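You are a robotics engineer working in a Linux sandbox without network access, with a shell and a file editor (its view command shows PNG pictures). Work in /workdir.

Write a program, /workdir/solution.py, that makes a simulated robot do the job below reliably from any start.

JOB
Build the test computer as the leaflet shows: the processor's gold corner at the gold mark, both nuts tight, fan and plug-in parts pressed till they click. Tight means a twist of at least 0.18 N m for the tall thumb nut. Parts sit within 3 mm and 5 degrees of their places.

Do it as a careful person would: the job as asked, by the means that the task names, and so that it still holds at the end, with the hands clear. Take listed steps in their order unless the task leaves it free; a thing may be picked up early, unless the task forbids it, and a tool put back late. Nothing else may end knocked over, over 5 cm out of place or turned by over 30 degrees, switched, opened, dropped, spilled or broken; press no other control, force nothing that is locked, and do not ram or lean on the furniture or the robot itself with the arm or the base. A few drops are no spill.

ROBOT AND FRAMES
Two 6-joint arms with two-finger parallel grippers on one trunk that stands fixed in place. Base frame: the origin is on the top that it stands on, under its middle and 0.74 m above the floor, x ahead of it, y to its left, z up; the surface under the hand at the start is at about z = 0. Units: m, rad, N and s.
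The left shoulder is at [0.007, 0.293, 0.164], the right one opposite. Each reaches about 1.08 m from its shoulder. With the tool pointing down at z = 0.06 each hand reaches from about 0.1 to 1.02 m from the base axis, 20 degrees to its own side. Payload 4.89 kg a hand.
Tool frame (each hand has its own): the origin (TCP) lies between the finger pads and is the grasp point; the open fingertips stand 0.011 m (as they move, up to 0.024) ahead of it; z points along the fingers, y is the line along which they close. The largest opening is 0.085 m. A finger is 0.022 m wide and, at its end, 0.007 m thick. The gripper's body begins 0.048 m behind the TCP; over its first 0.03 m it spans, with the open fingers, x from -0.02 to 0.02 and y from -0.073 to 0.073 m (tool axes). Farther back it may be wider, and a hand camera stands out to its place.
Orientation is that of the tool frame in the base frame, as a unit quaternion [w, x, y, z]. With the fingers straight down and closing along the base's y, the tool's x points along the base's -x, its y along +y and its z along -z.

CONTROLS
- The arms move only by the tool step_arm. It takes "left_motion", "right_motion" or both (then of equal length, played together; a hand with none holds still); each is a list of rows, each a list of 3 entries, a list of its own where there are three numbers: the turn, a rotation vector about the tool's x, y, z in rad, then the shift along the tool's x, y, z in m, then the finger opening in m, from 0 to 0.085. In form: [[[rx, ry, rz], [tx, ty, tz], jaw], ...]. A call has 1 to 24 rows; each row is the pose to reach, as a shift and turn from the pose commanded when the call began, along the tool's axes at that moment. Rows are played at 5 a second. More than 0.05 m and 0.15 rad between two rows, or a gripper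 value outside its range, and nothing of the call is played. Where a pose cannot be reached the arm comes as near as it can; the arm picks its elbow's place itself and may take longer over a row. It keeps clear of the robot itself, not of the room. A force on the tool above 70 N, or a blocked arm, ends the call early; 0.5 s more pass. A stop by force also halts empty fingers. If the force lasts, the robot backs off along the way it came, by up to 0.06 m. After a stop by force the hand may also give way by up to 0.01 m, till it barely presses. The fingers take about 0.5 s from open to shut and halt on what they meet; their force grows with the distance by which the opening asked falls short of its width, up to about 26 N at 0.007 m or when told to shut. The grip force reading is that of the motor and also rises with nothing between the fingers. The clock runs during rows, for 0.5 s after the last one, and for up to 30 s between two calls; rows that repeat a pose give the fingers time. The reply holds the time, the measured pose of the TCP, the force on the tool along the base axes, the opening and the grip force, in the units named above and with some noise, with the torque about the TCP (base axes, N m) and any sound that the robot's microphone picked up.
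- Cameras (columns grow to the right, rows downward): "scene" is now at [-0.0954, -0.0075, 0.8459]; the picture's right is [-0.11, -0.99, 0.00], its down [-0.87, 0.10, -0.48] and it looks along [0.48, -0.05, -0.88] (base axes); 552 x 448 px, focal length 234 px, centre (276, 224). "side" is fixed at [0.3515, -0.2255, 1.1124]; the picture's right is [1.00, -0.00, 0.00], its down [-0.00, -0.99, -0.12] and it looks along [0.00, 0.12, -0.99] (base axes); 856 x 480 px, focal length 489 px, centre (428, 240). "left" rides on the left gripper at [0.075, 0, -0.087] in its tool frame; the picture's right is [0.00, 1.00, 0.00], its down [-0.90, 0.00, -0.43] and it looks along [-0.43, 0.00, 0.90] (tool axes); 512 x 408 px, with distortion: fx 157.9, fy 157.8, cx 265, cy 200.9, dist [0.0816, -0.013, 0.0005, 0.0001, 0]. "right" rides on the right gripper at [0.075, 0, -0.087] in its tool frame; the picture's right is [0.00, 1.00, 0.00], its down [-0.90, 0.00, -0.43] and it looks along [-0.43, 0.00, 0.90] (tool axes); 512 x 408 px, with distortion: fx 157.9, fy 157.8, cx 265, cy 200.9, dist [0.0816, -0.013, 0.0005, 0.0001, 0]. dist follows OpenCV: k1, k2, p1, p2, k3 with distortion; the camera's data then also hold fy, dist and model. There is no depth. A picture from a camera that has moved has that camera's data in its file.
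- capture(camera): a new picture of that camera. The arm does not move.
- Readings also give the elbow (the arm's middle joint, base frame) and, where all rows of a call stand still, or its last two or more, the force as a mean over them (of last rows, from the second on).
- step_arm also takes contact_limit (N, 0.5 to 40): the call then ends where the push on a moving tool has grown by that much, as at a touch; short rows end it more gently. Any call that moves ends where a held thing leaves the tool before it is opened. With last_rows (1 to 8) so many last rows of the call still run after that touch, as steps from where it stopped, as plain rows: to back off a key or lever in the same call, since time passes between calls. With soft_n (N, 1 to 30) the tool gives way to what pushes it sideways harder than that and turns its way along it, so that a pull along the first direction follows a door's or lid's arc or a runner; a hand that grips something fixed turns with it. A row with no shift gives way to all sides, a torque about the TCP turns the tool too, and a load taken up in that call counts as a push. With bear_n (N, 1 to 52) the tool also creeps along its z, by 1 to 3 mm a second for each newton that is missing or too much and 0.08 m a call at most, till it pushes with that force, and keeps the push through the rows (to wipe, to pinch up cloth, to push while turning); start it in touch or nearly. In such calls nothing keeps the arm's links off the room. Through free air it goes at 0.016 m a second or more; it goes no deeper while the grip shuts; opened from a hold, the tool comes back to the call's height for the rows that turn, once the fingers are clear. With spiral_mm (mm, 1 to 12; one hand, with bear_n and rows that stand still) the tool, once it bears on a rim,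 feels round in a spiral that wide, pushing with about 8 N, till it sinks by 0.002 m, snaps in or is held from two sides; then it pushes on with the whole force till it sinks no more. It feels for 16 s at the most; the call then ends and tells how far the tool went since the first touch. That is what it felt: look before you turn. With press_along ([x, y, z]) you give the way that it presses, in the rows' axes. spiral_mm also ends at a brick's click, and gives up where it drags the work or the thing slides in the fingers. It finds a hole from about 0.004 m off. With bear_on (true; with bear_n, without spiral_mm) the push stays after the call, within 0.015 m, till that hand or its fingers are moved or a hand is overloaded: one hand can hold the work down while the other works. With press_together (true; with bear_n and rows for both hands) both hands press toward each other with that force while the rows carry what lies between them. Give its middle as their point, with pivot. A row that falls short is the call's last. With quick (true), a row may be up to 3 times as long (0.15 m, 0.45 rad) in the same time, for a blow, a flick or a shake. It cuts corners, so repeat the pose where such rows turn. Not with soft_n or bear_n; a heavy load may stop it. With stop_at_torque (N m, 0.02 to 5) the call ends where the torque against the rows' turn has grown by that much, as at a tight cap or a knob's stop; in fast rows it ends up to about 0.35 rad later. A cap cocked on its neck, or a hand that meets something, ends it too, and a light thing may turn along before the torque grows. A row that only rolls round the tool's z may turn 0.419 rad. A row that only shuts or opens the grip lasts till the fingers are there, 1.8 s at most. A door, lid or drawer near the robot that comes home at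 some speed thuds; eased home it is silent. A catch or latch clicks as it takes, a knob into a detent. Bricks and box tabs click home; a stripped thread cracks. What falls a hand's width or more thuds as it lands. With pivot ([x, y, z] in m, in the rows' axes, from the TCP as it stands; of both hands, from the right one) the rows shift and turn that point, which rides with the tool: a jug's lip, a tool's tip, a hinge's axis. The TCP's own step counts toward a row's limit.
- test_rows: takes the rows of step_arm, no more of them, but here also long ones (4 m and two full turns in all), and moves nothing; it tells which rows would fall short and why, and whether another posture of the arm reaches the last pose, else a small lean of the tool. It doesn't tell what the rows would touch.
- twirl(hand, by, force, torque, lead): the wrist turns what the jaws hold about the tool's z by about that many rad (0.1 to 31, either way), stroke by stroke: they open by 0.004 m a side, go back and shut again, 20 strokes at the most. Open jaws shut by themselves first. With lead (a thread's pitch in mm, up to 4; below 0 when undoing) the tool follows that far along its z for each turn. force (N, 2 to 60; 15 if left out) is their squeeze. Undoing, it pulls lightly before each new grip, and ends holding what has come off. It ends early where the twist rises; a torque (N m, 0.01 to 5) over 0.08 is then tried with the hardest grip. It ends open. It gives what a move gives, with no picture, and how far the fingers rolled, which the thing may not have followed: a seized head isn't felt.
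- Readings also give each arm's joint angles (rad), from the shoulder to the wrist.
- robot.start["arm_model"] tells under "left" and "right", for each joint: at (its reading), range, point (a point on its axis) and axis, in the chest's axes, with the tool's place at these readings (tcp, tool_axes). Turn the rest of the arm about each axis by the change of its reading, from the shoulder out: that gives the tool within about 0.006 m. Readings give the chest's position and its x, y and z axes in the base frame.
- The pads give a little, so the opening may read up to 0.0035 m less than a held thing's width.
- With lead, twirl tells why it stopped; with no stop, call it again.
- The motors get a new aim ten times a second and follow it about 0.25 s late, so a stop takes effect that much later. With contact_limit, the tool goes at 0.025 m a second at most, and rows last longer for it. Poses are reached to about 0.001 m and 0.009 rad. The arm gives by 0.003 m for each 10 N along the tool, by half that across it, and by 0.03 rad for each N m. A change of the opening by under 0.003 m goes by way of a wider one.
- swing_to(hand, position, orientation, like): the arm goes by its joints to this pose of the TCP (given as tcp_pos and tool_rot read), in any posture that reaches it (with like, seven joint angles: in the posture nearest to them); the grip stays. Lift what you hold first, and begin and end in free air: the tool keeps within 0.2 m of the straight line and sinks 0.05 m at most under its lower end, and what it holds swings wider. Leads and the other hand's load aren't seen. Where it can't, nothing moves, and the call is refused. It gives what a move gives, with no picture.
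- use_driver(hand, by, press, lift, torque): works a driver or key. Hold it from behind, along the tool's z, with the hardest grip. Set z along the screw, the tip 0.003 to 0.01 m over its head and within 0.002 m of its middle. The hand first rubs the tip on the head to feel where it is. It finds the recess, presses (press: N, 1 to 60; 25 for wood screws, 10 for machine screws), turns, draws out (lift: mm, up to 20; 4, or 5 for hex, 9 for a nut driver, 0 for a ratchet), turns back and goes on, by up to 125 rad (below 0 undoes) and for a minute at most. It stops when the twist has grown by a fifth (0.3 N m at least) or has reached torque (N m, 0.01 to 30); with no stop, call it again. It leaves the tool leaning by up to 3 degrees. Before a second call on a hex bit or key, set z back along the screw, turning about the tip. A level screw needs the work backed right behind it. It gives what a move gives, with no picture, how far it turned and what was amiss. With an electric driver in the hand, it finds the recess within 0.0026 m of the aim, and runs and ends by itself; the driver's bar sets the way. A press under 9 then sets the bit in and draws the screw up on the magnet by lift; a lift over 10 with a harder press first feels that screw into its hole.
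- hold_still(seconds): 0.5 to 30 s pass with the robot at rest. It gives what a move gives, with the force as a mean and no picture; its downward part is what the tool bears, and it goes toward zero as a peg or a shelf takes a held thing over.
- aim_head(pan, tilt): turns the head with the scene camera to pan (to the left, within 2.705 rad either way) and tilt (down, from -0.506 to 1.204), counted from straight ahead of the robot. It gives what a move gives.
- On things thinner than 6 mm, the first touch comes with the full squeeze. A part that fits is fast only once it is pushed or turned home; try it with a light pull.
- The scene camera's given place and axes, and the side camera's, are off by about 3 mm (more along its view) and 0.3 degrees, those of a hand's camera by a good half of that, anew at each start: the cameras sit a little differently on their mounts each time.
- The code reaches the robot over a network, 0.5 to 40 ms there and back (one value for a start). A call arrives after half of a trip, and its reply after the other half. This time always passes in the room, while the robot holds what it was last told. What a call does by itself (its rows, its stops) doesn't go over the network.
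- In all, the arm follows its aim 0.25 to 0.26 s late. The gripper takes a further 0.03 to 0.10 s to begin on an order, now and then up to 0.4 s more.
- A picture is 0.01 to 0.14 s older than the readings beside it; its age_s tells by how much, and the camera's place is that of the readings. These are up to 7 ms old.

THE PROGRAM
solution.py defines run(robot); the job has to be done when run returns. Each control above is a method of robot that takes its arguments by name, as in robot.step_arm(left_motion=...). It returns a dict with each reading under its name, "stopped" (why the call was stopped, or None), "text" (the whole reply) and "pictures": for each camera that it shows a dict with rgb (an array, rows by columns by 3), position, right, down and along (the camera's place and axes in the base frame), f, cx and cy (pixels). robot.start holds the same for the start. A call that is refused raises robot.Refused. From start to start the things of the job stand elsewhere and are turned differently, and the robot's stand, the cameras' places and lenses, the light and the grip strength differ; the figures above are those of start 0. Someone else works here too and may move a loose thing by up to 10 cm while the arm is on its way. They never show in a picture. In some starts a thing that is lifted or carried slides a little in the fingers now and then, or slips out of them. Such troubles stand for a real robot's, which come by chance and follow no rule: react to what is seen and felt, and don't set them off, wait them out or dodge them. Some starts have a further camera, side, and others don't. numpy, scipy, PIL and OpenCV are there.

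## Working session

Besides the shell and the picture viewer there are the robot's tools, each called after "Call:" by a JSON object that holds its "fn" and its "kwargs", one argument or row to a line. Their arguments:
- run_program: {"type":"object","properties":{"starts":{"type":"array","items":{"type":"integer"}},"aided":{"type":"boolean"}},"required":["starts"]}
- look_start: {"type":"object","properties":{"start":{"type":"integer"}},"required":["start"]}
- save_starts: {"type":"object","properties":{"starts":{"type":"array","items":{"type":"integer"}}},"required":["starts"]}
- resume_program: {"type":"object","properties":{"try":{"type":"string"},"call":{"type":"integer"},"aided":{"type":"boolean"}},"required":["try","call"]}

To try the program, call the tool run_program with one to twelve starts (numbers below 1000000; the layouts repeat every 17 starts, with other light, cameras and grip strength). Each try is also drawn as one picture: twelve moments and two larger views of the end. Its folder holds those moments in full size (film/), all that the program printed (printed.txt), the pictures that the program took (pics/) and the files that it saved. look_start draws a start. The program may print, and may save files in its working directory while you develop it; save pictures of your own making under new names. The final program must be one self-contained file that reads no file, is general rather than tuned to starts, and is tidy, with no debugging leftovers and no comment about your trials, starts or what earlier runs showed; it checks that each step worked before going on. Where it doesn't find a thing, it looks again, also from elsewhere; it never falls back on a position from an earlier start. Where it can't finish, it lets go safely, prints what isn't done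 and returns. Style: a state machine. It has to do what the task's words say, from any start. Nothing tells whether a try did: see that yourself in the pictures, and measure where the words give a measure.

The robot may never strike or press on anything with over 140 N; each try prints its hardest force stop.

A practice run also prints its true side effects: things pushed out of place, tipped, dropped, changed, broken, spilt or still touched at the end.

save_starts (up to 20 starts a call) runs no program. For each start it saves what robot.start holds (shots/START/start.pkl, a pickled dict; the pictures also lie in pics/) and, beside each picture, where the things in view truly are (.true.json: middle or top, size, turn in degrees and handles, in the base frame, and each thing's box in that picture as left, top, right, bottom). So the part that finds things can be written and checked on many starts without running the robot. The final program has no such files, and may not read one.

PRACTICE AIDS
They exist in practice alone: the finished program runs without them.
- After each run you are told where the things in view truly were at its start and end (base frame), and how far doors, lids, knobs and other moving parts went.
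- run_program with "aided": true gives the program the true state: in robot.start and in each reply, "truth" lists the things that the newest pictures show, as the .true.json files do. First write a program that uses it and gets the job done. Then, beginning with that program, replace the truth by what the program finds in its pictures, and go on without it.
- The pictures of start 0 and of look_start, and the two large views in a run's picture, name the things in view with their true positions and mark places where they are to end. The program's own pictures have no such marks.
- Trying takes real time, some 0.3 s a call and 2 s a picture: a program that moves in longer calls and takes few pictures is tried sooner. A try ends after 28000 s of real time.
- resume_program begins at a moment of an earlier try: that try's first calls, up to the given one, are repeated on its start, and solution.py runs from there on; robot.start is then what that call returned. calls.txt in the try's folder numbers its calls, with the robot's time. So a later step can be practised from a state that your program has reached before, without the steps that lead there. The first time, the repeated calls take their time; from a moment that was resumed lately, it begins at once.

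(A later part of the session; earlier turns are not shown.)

```bash
cd /workdir && cat src/e_parts.py src/f_find.py src/g_hand.py
```

```text
# ----------------------------------------------------------------------------
# The parts, and the ways to hold them
# ----------------------------------------------------------------------------

def flat_holds(xs, ys, zs, across="xy"):
    """Places to pinch a box; the jaws close along each hold's y."""
    whole = block(xs, ys, zs)
    ways = {"x": turn(Z, 90), "y": SAME, "z": turn(X, 90)}
    return total(Boxes(whole.poses @ ways[axis], abs(whole.halves @ ways[axis][:3, :3])) for axis in across)


def round_holds(radius, zs):
    return total(block((-1, 1), (-radius, radius), zs).at(turn(Z, angle)) for angle in range(0, 180, 15))


class Grip:
    """The tool's pose in the part's frame, the width and middle of what it pinches, and a cost for weak or lopsided holds."""

    def __init__(self, pose, width, core, cost):
        self.pose, self.width, self.core, self.cost = pose, width, core, cost


def grips_on(pose, half, middle):
    section = np.array([(x, 0, z) for x in spread(-half[0], half[0], 1) for z in spread(-half[2], half[2], 1)])
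    width = round(2 * half[1], 1)
    for square, slant in itertools.product((0, 90, 180, 270), (0, -20, 20, 45)):
        facing = pose @ turn(Y, square + slant)
        points = carry(turn(Y, -square - slant), section)
        side = points[:, 0].max()
        offsets = list(np.linspace(10 - side, side - 10, 1 + 2 * min(3, int((side - 10) / 5)))) if side > 15 else [0]
        for offset in offsets + ([-side - 5, side + 5] if 4 < side < 15 else []):
            strip = points[abs(points[:, 0] - offset) < 11]
            entry = strip[:, 2].min() - 0.5
            for depth in (2.5, 4, 6, 8.5, 12, 17, 24):
                touched = strip[strip[:, 2] < entry + depth]
                breadth, _, bite = np.ptp(touched, axis=0) + 1
                if depth < bite + 4.5:
                    lever = carry(inverse(facing), middle) - touched.mean(0)
                    cost = (0.12 * abs(slant) + 0.12 * abs(lever[0]) + 0.04 * abs(lever[2]) + 20 / depth + 4 / bite
                            + 15 / np.hypot(breadth, bite) + 0.15 * (depth - bite))
                    tool = facing @ shift(offset, 0, entry + depth - tip_depth(width))
                    yield from (Grip(tool @ turn(Z, flip), width, pose[:3, 3], cost) for flip in (0, 180))


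class Design:
    """A kind of part.

    holds: where it may be pinched; turns: under how many turns about its upright it is the same;
    rests: how it may lie, the likeliest first; lead: how far above its seat it begins to fit in.
    """

    def __init__(self, shape, holds, turns, rests, lead):
        self.shape, self.holds, self.rests, self.lead = shape, holds, rests, lead
        self.turns = [turn(Z, 360 * k / turns) for k in range(turns)]
        self.middle, self.size = shape.middle, shape.size

    def grips(self):
        every = [grip for pose, half in zip(self.holds.poses, self.holds.halves) for grip in grips_on(pose, half, self.middle)]
        return sorted(every, key=lambda grip: grip.cost)


UPRIGHT, UPTURNED = SAME, turn(Y, 180)
PROCESSOR = Design(processor_shape(), flat_holds(around(0, 37.5), around(0, 37.5), (0, 1.6)), 1, [UPRIGHT, UPTURNED], 8)
COPPER_BLOCK = Design(copper_shape(), flat_holds(around(0, 37.4), around(0, 37.4), (0, 8)), 4, [UPRIGHT], 4)
COOLER = Design(cooler_shape(), flat_holds(around(0, 50), around(0, 50), (0, 30), "x"), 2, [UPRIGHT], 17)
NUT = Design(nut_shape(), round_holds(12.7, (28, 38)), 12, [UPRIGHT, turn(X, 77), UPTURNED], 12)
FAN = Design(fan_shape(), flat_holds(around(0, 50), around(0, 50), (0, 15)), 4, [UPRIGHT, UPTURNED], 7)
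RED_MEMORY, BLUE_MEMORY = (Design(memory_shape(colour), flat_holds(around(0, 127), around(0, 6), (8, 34), "y")
                                  + flat_holds(around(0, 127), around(0, 4), (0, 34), "z"), 1,
                                  [UPRIGHT, turn(X, 90), turn(X, -90)], 13) for colour in (RED, BLUE))
CARD = Design(card_shape(), flat_holds(around(0, 1.6), around(0, 80), (8, 53), "x")
              + flat_holds(around(0, 1.6), (25, 40), (8, 53), "z") + flat_holds(around(0, 1.6), (-40, -25), (8, 53), "z"),
              1, [turn(X, 9) @ turn(Y, -90), turn(Y, 90)], 9)
BUZZER = Design(buzzer_shape(), round_holds(8.3, (8, 23)), 2, [turn(Y, 90), UPTURNED], 8)
BATTERY = Design(battery_shape(), flat_holds(around(0, 18), around(0, 85), (0, 21), "xz"), 2, [UPRIGHT, turn(Y, 90)], 9)
DISK = Design(disk_shape(), flat_holds(around(0, 70), around(0, 12), (0, 100), "yx"), 1, [UPRIGHT, turn(X, 90), turn(X, -90)], 26)


class Part:
    """One part: its seat on the mainboard, its holder if it comes in one, and where it is now (None: not known)."""

    def __init__(self, name, design, seat, holder=None):
        self.name, self.design, self.seat = name, design, shift(*seat)
        self.holder = holder and shift(*holder)
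        self.pose = None
        self.fitted = False

    @property
    def boxes(self):
        return self.design.shape.boxes.at(self.pose)

    @property
    def middle(self):
        return carry(self.pose, self.design.middle)


def parts_list():
    """The parts in the leaflet's order."""
    memory = zip((RED_MEMORY, BLUE_MEMORY) * 2, MEMORY_ROWS, (-230, -190, -270, -310))
    return [Part("processor", PROCESSOR, (35, 28, 26), (-65, 190, 18)),
            Part("copper block", COPPER_BLOCK, (35, 28, 31), (-65, 260, 18)),
            Part("cooler", COOLER, (35, 28, 39)),
            *(Part(f"nut {k + 1}", NUT, (x, y, 44)) for k, (x, y) in enumerate(STUDS)),
            Part("fan", FAN, (35, 28, 69)),
            *(Part(f"memory module {k + 1}", design, (2, row, 21), (-15, y, 8)) for k, (design, row, y) in enumerate(memory)),
            Part("network card", CARD, (-30, 45, 22)),
            Part("buzzer", BUZZER, (-61, -33, 21)),
            Part("battery", BATTERY, (-71, 35, 20)),
            Part("disk drive", DISK, (26.7, 115.8, 20), (120, 325, 8))]


# ----------------------------------------------------------------------------
# Finding things
# ----------------------------------------------------------------------------

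CHANCE = np.random.default_rng(0)


def middles_of(shape, poses):
    return poses[..., :3, :3] @ shape.middle + poses[..., :3, 3]


def likeness(shape, poses, views, blur=0.7, count=90):
    """For each of many poses: how much the views look as if the shape were there. About 1 is a good likeness."""
    middles = middles_of(shape, poses)
    _, _, usual_length, usual_area = shape.sketch(np.argmax(abs(DIRECTIONS) @ (1 / shape.size)), count)
    evidence, weights = np.zeros(len(poses)), np.full(len(poses), 0.03)
    for view in views:
        distances = norm(middles - view.eye)
        chosen = np.nonzero((distances < 320 + max(shape.size)) & ((middles - view.eye) @ view.pose[:3, 2] > 0.45 * distances))[0]
        for some in np.array_split(chosen, len(chosen) // 500 + 1) if len(chosen) else []:
            local = (inverse(view.pose) @ poses[some])[:, :3].astype(np.float32)
            sights = np.einsum("ni,nij->nj", view.eye - middles[some], poses[some, :3, :3])
            directions, which = np.unique(np.argmax(sights.astype(np.float32) @ DIRECTIONS.T, 1), return_inverse=True)
            points, colours, lengths, areas = (np.array(many)[which] for many in zip(*(shape.sketch(k, count) for k in directions)))
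            spots, cells = view.cells(local[:, :, :3] @ points + local[:, :, 3:])
            on_edges, _, on_faces, outside = np.split(cells, (count, 2 * count, 3 * count), axis=1)
            along = (spots[:, count:2 * count] - spots[:, :count]) ** 2
            edges = ((view.grain(blur).take(on_edges) * along.conj()).real / (abs(along) + 1e-6)).mean(1)
            faces, beside = (view.colours.take(where * view.colours.shape[2] + colour).mean(1, dtype=np.float32)
                             for where, colour in ((on_faces, colours), (outside, shape.colour)))
            edges_seen, faces_seen = view.clear.take(on_edges).mean(1), view.clear.take(on_faces).mean(1)
            score = (1.6 * (edges - 0.1 * edges_seen) * np.sqrt(lengths / usual_length)
                     + (faces - 0.45 * faces_seen - 0.4 * beside) * np.sqrt(areas / usual_area))
            weight = (200 / distances[some]) ** 2 * edges_seen
            evidence[some] += weight * np.maximum(score, 0.3 * score)
            weights[some] += weight * edges_seen
    return evidence / weights


def jiggled(poses, pivot, slack, axes=SAME[:3, :3]):
    """Each pose shifted and turned by chance about its own pivot point, along the given axes."""
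    steps = CHANCE.normal(size=(len(poses), 2, 3)) * np.reshape(slack, (2, 3)) * CHANCE.uniform(0.1, 1.3, (len(poses), 2, 1))
    moved = poses.copy()
    moved[:, :3, :3] = Rotation.from_rotvec(steps[:, 1] @ axes.T, degrees=True).as_matrix() @ poses[:, :3, :3]
    moved[:, :3, 3] += (poses[:, :3, :3] - moved[:, :3, :3]) @ pivot + steps[:, 0] @ axes.T
    return moved


def climb(shape, crowds, views, slack, cost=None, pivot=None, axes=SAME[:3, :3]):
    """Improve rival crowds of poses by ever smaller chance steps, dropping the worse crowds on the way.

    Returns pairs of a likeness and a pose, the best first.
    """
    pivot = shape.middle if pivot is None else pivot
    for scale, blur, count, keep, rivals in ((1, 2.2, 36, 24, 10), (0.6, 1.2, 60, 16, 5), (0.25, 0.7, 90, 8, 5)):
        young = np.array(crowds)
        crowds, scores = young[:, :0], np.zeros((len(young), 0))
        for generation in range(5):
            flat = young.reshape(-1, 4, 4)
            merit = likeness(shape, flat, views, blur, count) - (cost(flat) if cost else 0)
            crowds, scores = np.concatenate([crowds, young], 1), np.c_[scores, merit.reshape(len(young), -1)]
            best = np.arange(len(young))[:, None], np.argsort(-scores, 1)[:, :keep]
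            crowds, scores = crowds[best], scores[best]
            parents = crowds[:, np.arange(120 + 500 // len(crowds)) % crowds.shape[1]]
            young = jiggled(parents.reshape(-1, 4, 4), pivot, np.multiply(slack, scale * 0.85 ** generation), axes).reshape(parents.shape)
        crowds = crowds[np.argsort(-scores[:, 0])[:rivals]]
    return sorted(zip(likeness(shape, crowds[:, 0], views), crowds[:, 0]), key=lambda pair: -pair[0])


class Floor:
    """A map of how high the known things reach, in cells of 2 mm."""

    def __init__(self, things):
        self.heights = np.zeros((800, 800), np.float32)
        for corners in sorted(things.corners(), key=lambda corners: corners[:, 2].max()):
            if corners[:, 2].min() < 58 and corners[:, 2].max() > 0:
                outline = cv2.convexHull((corners[:, 1::-1] / 2 + 400).round().astype(np.int32))
                cv2.fillConvexPoly(self.heights, outline, corners[:, 2].max())
        self.heights = cv2.erode(self.heights, np.ones((3, 3)))

    def under(self, x, y):
        return self.heights[tuple(np.clip(value / 2 + 400.5, 0, 799).astype(np.int32) for value in (x, y))]

    def sunk(self, shape, poses):
        """How far the shape would have to rise to rest on the things."""
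        hull = shape.edges[::len(shape.edges) // 100 + 1, :3].T.astype(np.float32)
        x, y, z = np.moveaxis(poses[:, :3, :3].astype(np.float32) @ hull + poses[:, :3, 3:].astype(np.float32), 1, 0)
        return (self.under(x, y) - z).max(1)


def search(design, views, things, places):
    """The likeliest poses of a part that lies at one of the places, each with its likeness."""
    shape, floor = design.shape, Floor(things)
    places = places[floor.under(places[:, 0], places[:, 1]) < 90]
    middles = places + (floor.under(places[:, 0], places[:, 1]) + 0.6 * min(shape.size))[:, None] * Z
    hints = np.zeros((2, len(places)))
    for view in views:
        busy = np.minimum(1, 6 * cv2.blur(abs(view.grain(0.7)), (21, 21)))
        tinted = np.minimum(1, 2 * cv2.blur(view.colours[..., shape.colour].astype(np.float32), (11, 11)))
        both = np.dstack([busy * tinted, view.clear]).astype(np.float32)
        hints += view.sample(both, view.project(middles)).T * (200 / norm(middles - view.eye)) ** 3
    odds = (hints[0] / (hints[1] + 0.1)) ** 2 + 1e-4
    count = 15000 + 3 * len(places)

    shares = 0.4 ** np.arange(len(design.rests))
    poses = np.array(design.rests)[CHANCE.choice(len(shares), count, p=shares / shares.sum())]
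    tilts = CHANCE.normal(size=(count, 3)) * (1, 1, 0) * CHANCE.choice((0, 0, 10, 30), (count, 1))
    spins = Rotation.from_rotvec(CHANCE.uniform(0, 360, (count, 1)) * Z + 0 * tilts, degrees=True) * Rotation.from_rotvec(tilts, degrees=True)
    poses[:, :3, :3] = spins.as_matrix() @ poses[:, :3, :3]
    poses[:, :3, 3] = places[CHANCE.choice(len(places), count, p=odds / odds.sum())] - poses[:, :3, :3] @ shape.middle
    poses[:, :2, 3] += CHANCE.uniform(-2.5, 2.5, (count, 2))
    poses[:, 2, 3] += np.concatenate([floor.sunk(shape, some) for some in np.array_split(poses, count // 2000)])

    scores, middles, crowds = likeness(shape, poses, views, 2.2, 20), middles_of(shape, poses), []
    for _ in range(6 + min(20, len(places) // 200)):
        near = np.nonzero(norm(middles - middles[np.argmax(scores)]) < 6 + 0.15 * max(shape.size))[0]
        crowds.append(poses[np.resize(near[np.argsort(-scores[near])], 100)])
        scores[near] -= 0.25

    def unrest(poses):
        return 0.05 * np.clip(abs(floor.sunk(shape, poses)) - 0.7, 0, 8) + 0.006 * middles_of(shape, poses)[:, 2]

    return climb(shape, crowds, views, (4, 4, 4, 10, 10, 10), unrest)


def grid_of(middle, half_x, half_y):
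    return np.array([(middle[0] + x, middle[1] + y, 0) for x in spread(-half_x, half_x, 5) for y in spread(-half_y, half_y, 5)])


# ----------------------------------------------------------------------------
# The robot
# ----------------------------------------------------------------------------

class Arm:
    """The kinematics of one arm."""

    def __init__(self, model, chest):
        self.moving = [k for k, axis in enumerate(model["axis"]) if any(axis)]
        self.rest = np.array(model["at"])[self.moving]
        self.limits = np.array(model["range"])[self.moving]
        self.points = carry(chest, 1000 * np.array(model["point"])[self.moving])
        self.axes = unit(np.array(model["axis"])[self.moving] @ chest[:3, :3].T)
        tool_axes = Rotation.from_matrix(np.array(model["tool_axes"]).T).as_matrix()
        self.tool = chest @ frame(tool_axes, 1000 * np.array(model["tcp"]))

        foot, shoulder, elbow, wrist, middle, flange = self.points
        across, along = unit(shoulder - foot), self.tool[:3, 2]
        hinge = flange - 100 * along
        # Foot, shoulder, upper arm, elbow, forearm and three wrist housings, each with the last joint that moves it.
        links = [(0, foot - 164 * Z, foot + 70 * Z, 62, across), (0, foot, shoulder + 65 * across, 58, Z),
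                 (1, shoulder, elbow + 131 * across, 48, across), (2, elbow - 35 * across, elbow + 195 * across, 55, elbow - wrist),
                 (2, elbow, wrist, 40, across), (3, wrist - 55 * across, middle, 40, self.axes[4]),
                 (3, middle + 0.55 * (middle - hinge), hinge, 40, across), (4, hinge - 55 * along, flange, 40, self.axes[4])]
        self.link_joints = [link[0] for link in links]
        self.link_boxes = total(beam(start, end, half, half, y_hint=hint) for _, start, end, half, hint in links)

    def motions(self, joints):
        """How the part of the arm beyond each joint has moved from the rest pose."""
        poses = [SAME]
        for angle, point, axis in zip(joints - self.rest, self.points, self.axes):
            rot = cv2.Rodrigues(angle * axis)[0]
            poses.append(poses[-1] @ frame(rot, point - rot @ point))
        return np.array(poses[1:])

    def forward(self, joints):
        return self.motions(joints)[-1] @ self.tool

    def links(self, joints):
        return self.link_boxes.at(self.motions(joints)[self.link_joints])

    def solve(self, goal, joints=None):
        """The joints for a pose, near the given ones or in the elbow-up posture; None if it is out of easy reach."""
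        afresh = joints is None
        if afresh:
            x, y, _ = goal[:3, 3] - 240 * goal[:3, 2] - self.points[0]
            if np.hypot(x, y) < 150:
                return None
            joints = np.array([self.axes[0, 2] * np.arctan2(y, x) - np.arcsin(134 / np.hypot(x, y)), 0.2, 1.9, 2.1, 1.57, 0])
            joints[5] = (self.axes[5] @ self.tool[:3, 2]) * np.radians(untwist(inverse(self.forward(joints)) @ goal)[5])
        for _ in range(30):
            motions = self.motions(joints)
            tool = motions[-1] @ self.tool
            error = np.r_[(goal[:3, 3] - tool[:3, 3]) / 300, cv2.Rodrigues(goal[:3, :3] @ tool[:3, :3].T)[0].ravel()]
            if norm(error) < 1e-3:
                if afresh:
                    joints[5] = (joints[5] + np.pi) % (2 * np.pi) - np.pi
                inside = (joints > self.limits[:, 0] + 0.08).all() and (joints < self.limits[:, 1] - 0.08).all()
                return joints if inside and joints[2] > 0.4 and 0.4 < joints[4] < np.pi - 0.4 else None
            axes = np.einsum("nij,nj->ni", motions[:, :3, :3], self.axes)
            points = np.einsum("nij,nj->ni", motions[:, :3, :3], self.points) + motions[:, :3, 3]
            slopes = np.c_[np.cross(axes, tool[:3, 3] - points) / 300, axes].T
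            step = np.linalg.solve(slopes.T @ slopes + 1e-4 * np.eye(len(joints)), slopes.T @ error)
            joints = joints + step * min(1, 0.5 / abs(step).max())
        return None

    def swing(self, start, end):
        """Rows, as joints, that turn all joints evenly from start to end."""
        probes = [self.forward(start + (end - start) * share) for share in np.linspace(0, 1, 7)]
        distance, angle = np.max([apart(one, two) for one, two in zip(probes, probes[1:])], 0)
        count = int(np.ceil(6 * max(distance / 46, angle / 8.2, 0.1)))
        return [start + (end - start) * k / count for k in range(1, count + 1)]


class Hand:
    """One arm with its gripper and camera."""

    def __init__(self, rig, side, start):
        self.rig, self.side = rig, side
        self.sign = 1 if side == "left" else -1
        chest = frame(np.array(start["chest axes"]).T, 1000 * np.array(start["chest position"]))
        self.arm = Arm(start["arm_model"][side], chest)
        self.read(start)
        self.aim, self.jaw = self.tool, min(self.opening, WIDE)
        self.mount = MOUNT
        self.white = None     # how the kitting board's grey looks to its camera
        self.camera_biases = []
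        self.part = None      # what it holds,
        self.carried = None   # and that part's pose in the tool's frame

    def read(self, reply):
        w, x, y, z = reply[self.side + "_tool_rot"]
        self.tool = frame(Rotation.from_quat([x, y, z, w]).as_matrix(), 1000 * np.array(reply[self.side + "_tcp_pos"]))
        self.opening = 1000 * reply[self.side + "_opening"]
        self.force = np.array(reply.get(self.side + "_mean force", reply[self.side + "_force"]))
        self.torque = np.array(reply[self.side + "_torque"])
        self.joints = np.array(reply[self.side + "_joint angles"])[self.arm.moving]

    @property
    def other(self):
        return self.rig.right if self is self.rig.left else self.rig.left

    def gripper(self, opening=None):
        """The gripper and its load, in the tool's frame."""
        boxes = hand_boxes(round(min(WIDE, self.opening if opening is None else opening), 1))
        return boxes + self.part.design.shape.boxes.at(self.carried) if self.part else boxes

    def body(self):
        return self.arm.links(self.joints) + self.gripper().at(self.tool)

    def rows(self, poses):
        steps = [untwist(inverse(self.aim) @ pose) for pose in poses]
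        return [[np.radians(step[3:]).tolist(), (step[:3] / 1000).tolist(), self.jaw / 1000] for step in steps]

    def play(self, poses, **options):
        """Pass through the poses, one a row. Returns why the arm stopped, or None."""
        for first in range(0, len(poses), 24):
            some = poses[first:first + 24]
            reply = self.rig.call("step_arm", **{self.side + "_motion": self.rows(some)}, **options)
            self.aim = some[-1]
            if reply["stopped"]:
                self.aim = self.tool
                return reply["stopped"]
        return None

    def move(self, goal, step=45.0, wait=0, **options):
        """Go straight to a pose."""
        return self.play(straight(self.aim, goal, step) + [goal] * wait, **options)

    def settle(self, goal):
        """Go to a nearby pose exactly: the joints stick a little, so creep up and make good what is missing."""
        self.move(goal, step=2.0, wait=1)
        for _ in range(3):
            error = difference(goal, self.tool)
            if norm(error[:3]) < 0.3 and norm(error[3:]) < 0.3:
                break
            self.move(nudged(self.aim, 0.7 * error), wait=1)

    def set_jaw(self, opening):
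        self.jaw = float(np.clip(opening, 0, WIDE))
        self.play([self.aim] * 2)

    def look(self):
        picture = self.rig.robot.capture(camera=self.side)["pictures"][self.side]
        # The picture's own pose is the steadier reading, but has a constant offset from the tool's.
        stated = picture_pose(picture) @ inverse(MOUNT)
        self.camera_biases.append(difference(self.tool, stated))
        tool = nudged(stated, np.median(self.camera_biases, 0))
        return View(picture, self, tool, self.other.arm.links(self.other.joints) + self.arm.links(self.joints)[:4])


def picture_pose(picture):
    axes = np.column_stack([picture["right"], picture["down"], picture["along"]])
    return frame(Rotation.from_matrix(axes).as_matrix(), 1000 * np.asarray(picture["position"]))


def straight(start, goal, step=45.0):
    """Rows along the straight line from start to goal."""
    six = difference(goal, start)
    count = int(max(1, np.ceil(norm(six[:3]) / step - 1e-6), np.ceil(norm(six[3:]) / 8.2)))
    return [nudged(start, six * k / count) for k in range(1, count + 1)]


class Rig:
    """The robot with its two hands."""

    def __init__(self, robot):
        self.robot = robot
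        self.left, self.right = self.hands = [Hand(self, side, robot.start) for side in ("left", "right")]
        self.heard = []

    def call(self, control, **arguments):
        reply = getattr(self.robot, control)(**arguments)
        for hand in self.hands:
            hand.read(reply)
        return reply
```

```bash
cd /workdir && cat src/h_plan.py src/i_cell.py
```

```text
# ----------------------------------------------------------------------------
# What stands where, and the ways round it
# ----------------------------------------------------------------------------

MAINBOARD, KIT, LEAFLET = mainboard_shape(), kit_shape(), leaflet_shape()
LOOSE_LAYER = block((-200, 900), (-900, 900), (0, 50))


class Trouble(Exception):
    """A step has not worked."""


class Bench:
    """What is known about the things on the bench."""

    def __init__(self):
        self.kit = self.board = self.leaflet = None
        self.parts = parts_list()

    def fixed(self):
        boxes = MAST
        if self.kit is not None:
            boxes += (BENCH + KIT.boxes).at(self.kit) + MAINBOARD.boxes.at(self.board)
        if self.leaflet is not None:
            boxes += (LEAFLET.boxes.at(LEAN) + block((70, 195), around(0, 420), (0, 120))).at(self.leaflet)
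        return boxes

    def things(self, *without):
        """All that is known to stand about."""
        return self.fixed() + total(part.boxes for part in self.parts if part.pose is not None and part not in without)

    def seats(self, part):
        return [self.board @ part.seat @ spin for spin in part.design.turns]


def clearance(hand, joints, gripper, obstacles):
    """How near the arm, with the gripper's boxes, comes to the obstacles or to its own foot."""
    links = hand.arm.links(joints)
    gripper = gripper.at(hand.arm.forward(joints))
    return min((links[2:] + gripper).gap(obstacles), (links[6:] + gripper).gap(links[:3]) - 10)


def route(hand, goal, things, opening=None):
    """Rows that take the hand up, across and down to a pose without touching anything, or None."""
    arm = hand.arm
    first, last = arm.solve(hand.aim, hand.joints), arm.solve(goal)
    if last is None:
        return None
    first = hand.joints if first is None else first
    gripper = hand.gripper() + (Boxes() if opening is None else hand.gripper(opening))
    near = things + hand.other.body()
    least = min(8.0, clearance(hand, first, gripper, near) - 1, clearance(hand, last, gripper, near) - 1)
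    short = norm(goal[:3, 3] - hand.aim[:3, 3]) < 160
    for height in (0, 110, 150, 200, 260, 330):
        top, over = (raised(pose, max(0, height - pose[2, 3])) for pose in (hand.aim, goal))
        up, down = arm.solve(top, first), arm.solve(over, last)
        if up is None or down is None:
            continue
        across = arm.swing(up, down)
        far, margin = (near, least) if short and height == 0 else (near + LOOSE_LAYER, 14.0)
        if (all(clearance(hand, joints, gripper, far) > margin for joints in across[::-1])
                and all(clearance(hand, joints, gripper, near) > least for joints in arm.swing(first, up) + arm.swing(down, last))):
            rise = straight(hand.aim, top, 35) + [top] if top[2, 3] > hand.aim[2, 3] + 1 else []
            sink = [over] + straight(over, goal, 35) if over[2, 3] > goal[2, 3] + 1 else []
            return rise + [arm.forward(joints) for joints in across[:-1]] + [over] + sink
    return None


def overhead(point, yaw, forward=0.0, sideways=0.0):
    """The tool pointing down, with its camera above the given point, or that far behind or beside it."""
    return shift(*point) @ turn(Z, yaw) @ shift(75 - forward, sideways, 0) @ DOWN


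def viewpoints(hand, bench, point, top):
    """Two nearby poses from which the hand's camera sees a point well, from left and right."""
    things, gripper = bench.things(), hand.gripper(WIDE)
    screens = things[things.distances(np.array([point]))[0] > 12]
    best, best_cost = None, np.inf
    for yaw, lift, forward, offset in itertools.product(range(0, 360, 30), (45, 70, 100), (25, -15), (0, -45, 45)):
        cost = 0.5 * lift + 0.3 * abs(offset) + 0.15 * abs(forward - 25)
        poses = [overhead((*point[:2], top + lift), yaw, forward, offset + side) for side in (-60, 60)]
        cost += 0.06 * apart(poses[0], hand.aim)[1]
        if cost > best_cost or any(screens.crossed(np.array([point]), (pose @ hand.mount)[:3, 3]).any() for pose in poses):
            continue
        if all(gripper.at(pose).gap(things) > 14 for pose in poses):
            joints = [hand.arm.solve(pose) for pose in poses]
            if all(one is not None and clearance(hand, one, gripper, things) > 14 for one in joints):
                if abs(joints[0][5] - joints[1][5]) < 1.5:
                    best, best_cost = poses, cost
    return best and sorted(best, key=lambda pose: apart(pose, hand.aim)[0])


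class Reach:
    """A grip that a hand can take, or leave, on a part at a pose."""

    def __init__(self, hand, grip, pose, opening, cost):
        self.hand, self.grip, self.opening, self.cost = hand, grip, opening, cost
        self.pose, self.tool = pose, pose @ grip.pose


def swept(opening, width):
    """The room that the gripper needs to come in, shut and go."""
    return hand_boxes(opening) + hand_boxes(opening).at(shift(0, 0, -22)) + hand_boxes(width)[:4]


def fits_part(design, grip, opening):
    body = design.shape.boxes.at(inverse(grip.pose))
    rest = body[design.shape.boxes.distances(np.array([grip.core]))[0] > 0]
    return swept(opening, round(grip.width + 1.5, 1)).gap(rest) > 0.2 and hand_boxes(grip.width)[4:].gap(body) > 1.5


def reach_for(hand, design, grip, pose, things, known):
    """The Reach for a grip, with the widest opening that there is room for; None if it can't be had."""
    tool = pose @ grip.pose
    slant = np.degrees(np.arccos(np.clip(-tool[2, 2], -1, 1)))
    if slant > 56:
        return None
    key = (id(grip), id(pose))
    if key not in known:
        near = things.near(tool[:3, 3], 220)
        options = []
        for spare in (16, 10, 6):
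            opening = min(WIDE, grip.width + spare)
            room = swept(opening, grip.width).at(tool).gap(near, far=5.0)
            if room > 0.3 and fits_part(design, grip, opening):
                options.append((4 / (room + 0.7) + 12 / (opening - grip.width), opening))
        known[key] = min(options, default=None)
    if known[key] is None:
        return None
    cost, opening = known[key]
    joints = hand.arm.solve(tool)
    if joints is None or hand.arm.solve(raised(tool @ shift(0, 0, -30), 50), joints) is None:
        return None
    links = hand.arm.links(joints)
    if min(links[2:].gap(things), (links[6:] + hand_boxes(opening).at(tool)).gap(links[:3]) - 10) < 10:
        return None
    cost += 0.05 * slant + 0.004 * abs(tool[1, 3] - 250 * hand.sign) + 0.1 * abs(joints[5])
    return Reach(hand, grip, pose, opening, cost)


def reaches(hands, design, grips, poses, things, wanted):
    """The cheapest ways to hold a part at one of the poses."""
    found, known = [], {}
    for grip in grips:
        if len(found) >= wanted and grip.cost > sorted(way.grip.cost + way.cost for way in found)[wanted - 1] - 1.5:
            break
        ways = (reach_for(hand, design, grip, pose, things, known) for hand in hands for pose in poses)
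        found += [way for way in ways if way]
    return sorted(found, key=lambda way: way.grip.cost + way.cost)


def plan_direct(hands, bench, part):
    """The best pair of a Reach at the part and a Reach at its seat with one and the same grip, or None."""
    things, seats, known = bench.things(part), bench.seats(part), {}
    best, best_cost = None, np.inf
    for grip in part.design.grips:
        if grip.cost + 3 > best_cost:
            break
        if (seats[0] @ grip.pose)[2, 2] > -0.55:
            continue
        for hand in hands:
            pick = reach_for(hand, part.design, grip, part.pose, things, known)
            for seat in seats if pick and grip.cost + pick.cost + 1.5 < best_cost else []:
                put = reach_for(hand, part.design, grip, seat, things, known)
                if put and grip.cost + pick.cost + put.cost < best_cost:
                    best, best_cost = (pick, put), grip.cost + pick.cost + put.cost
    return best, best_cost


def hands_clear(design, giver, taker, opening):
    """How much room the two grippers leave each other when both are on a part."""
    held = swept(min(WIDE, giver.width + 8), giver.width).at(giver.pose)
    return held.gap(swept(opening, taker.width).at(taker.pose), far=6.0)


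def meeting(bench, giver, give, taker, take):
    """A pose in free air at which both hands can hold the part."""
    things = bench.things() + LOOSE_LAYER
    one, two = give.pose[:3, 2], take.pose[:3, 2]
    across = unit(one - two)
    down = unit(one + two) if norm(one + two) > 0.3 else give.pose[:3, 0]
    local = axes_from(-down, -giver.sign * across)
    centre = (give.pose[:3, 3] + take.pose[:3, 3]) / 2
    best, best_cost = None, np.inf
    for x, z, pitch, yaw in itertools.product((330, 400), (200, 260), (0, -25, 25, 180), (0, -25, 25)):
        pose = shift(x, 0, z) @ turn(Z, yaw) @ turn(Y, pitch) @ inverse(frame(local, centre))
        joints = [hand.arm.solve(pose @ grip.pose) for hand, grip in ((giver, give), (taker, take))]
        if joints[0] is None or joints[1] is None:
            continue
        if any(hand.arm.solve(pose @ grip.pose @ shift(0, 0, -70), one) is None
               for hand, grip, one in zip((giver, taker), (give, take), joints)):
            continue
        cost = sum(abs(one[4] - np.pi / 2) + 0.3 * abs(one[3] - 2.1) for one in joints) + 0.002 * z
        if cost < best_cost and min(clearance(giver, joints[0], hand_boxes(WIDE), things + taker.arm.links(joints[1])),
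                                    clearance(taker, joints[1], hand_boxes(WIDE), things + giver.arm.links(joints[0]))) > 15:
            best, best_cost = pose, cost
    return best


def plan_handover(picks, bench, part):
    """A Reach at the part, a Reach at its seat for the other hand, and a pose to pass it on; or None."""
    design, things = part.design, bench.things(part)
    upright = [grip for grip in design.grips if grip.pose[2, 2] < -0.99]
    hands = {pick.hand.other for pick in picks}
    puts = reaches(hands, design, upright, bench.seats(part), things, 150)
    pairs = sorted(((pick.grip.cost + pick.cost + put.grip.cost + put.cost, pick, put) for pick in picks for put in puts
                    if put.hand is not pick.hand and pick.grip.pose[:3, 2] @ put.grip.pose[:3, 2] < 0.4), key=lambda pair: pair[0])
    usable, rooms = [], {}
    for cost, pick, put in pairs:
        if usable and cost > min(usable, key=lambda pair: pair[0])[0] + 1:
            break
        key = (id(pick.grip), id(put.grip))
        if key not in rooms:
            rooms[key] = hands_clear(design, pick.grip, put.grip, min(WIDE, put.grip.width + 10))
        if rooms[key] > 1.5:
            usable.append((cost + 8 / rooms[key], pick, put))
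    for cost, pick, put in sorted(usable, key=lambda pair: pair[0])[:12]:
        pose = meeting(bench, pick.hand, pick.grip, put.hand, put.grip)
        if pose is not None:
            return (pick, put, pose), cost
    return None, np.inf


# ----------------------------------------------------------------------------
# Moving and looking
# ----------------------------------------------------------------------------

FLAT = np.array([1, 1, 0.01, 0.01, 0.01, 0.3])


class Cell:
    """The robot at its bench: it goes about safely and keeps its knowledge of the bench up to date."""

    def __init__(self, robot):
        self.rig, self.bench = Rig(robot), Bench()
        self.hands = self.rig.hands

    def go(self, hand, goal, opening=None):
        rows = route(hand, goal, self.bench.things(), opening)
        if rows is None:
            raise Trouble(f"no free way for the {hand.side} hand")
        if opening is not None:
            hand.jaw = opening
        if hand.play(rows):
            raise Trouble(f"the {hand.side} hand was stopped on its way")

    def park(self, hand):
        home = shift(330, 330 * hand.sign, 260) @ DOWN
        if max(apart(hand.aim, home)) > 5:
            self.go(hand, home)

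    def look_from(self, hand, poses):
        views = []
        for pose in poses:
            self.go(hand, pose, None if hand.part else WIDE)
            views.append(hand.look())
        return views

    def free(self, hand, pose):
        joints = hand.arm.solve(pose)
        return joints is not None and clearance(hand, joints, hand.gripper(WIDE), self.bench.things()) > 15

    def overview_poses(self, hand):
        """A zigzag over the hand's half of the bench, from the middle outward."""
        poses = []
        for k, y in enumerate(range(50, 500, 100)):
            ahead = 110 if (k + (hand.sign > 0)) % 2 else -50
            options = (overhead(carry(self.bench.kit, (x, y * hand.sign, 170)), yaw * hand.sign)
                       for yaw in (-90, 0) for x in (ahead, ahead + 40, ahead + 80, ahead - 40, ahead + 120))
            poses += itertools.islice((pose for pose in options if self.free(hand, pose)), 1)
        return poses

    def board_poses(self, hand):
        """Views of the mainboard from three sides."""
        return [overhead(carry(self.bench.board, (x, y * hand.sign, 105)), yaw * hand.sign, 15)
                for x, y, yaw in ((0, -45, 80), (-20, 0, 0), (0, 45, -90))]

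    def calibrate(self, views):
        """Find at once where the mainboard lies and how the cameras sit on the hands."""
        board, mounts = self.bench.board, {hand: hand.mount for hand in self.hands}

        def board_at(numbers):
            return board @ twist(numbers[:6])

        def mount_at(numbers, hand):
            return mounts[hand] @ twist(numbers[6:12] if hand.sign > 0 else numbers[12:])

        numbers, agreement, _ = adjust([(view, MAINBOARD) for view in views],
                                       lambda numbers, view, _: inverse(view.tool @ mount_at(numbers, view.hand)) @ board_at(numbers),
                                       np.zeros(18), np.r_[5 * FLAT, [2, 2, 2, 0.2, 0.2, 0.2] * 2], (6, 4, 3, 2, 1.5, 1.2, 1.2))
        self.bench.board = board_at(numbers)
        for hand in self.hands:
            hand.mount = mount_at(numbers, hand)
        return agreement
```

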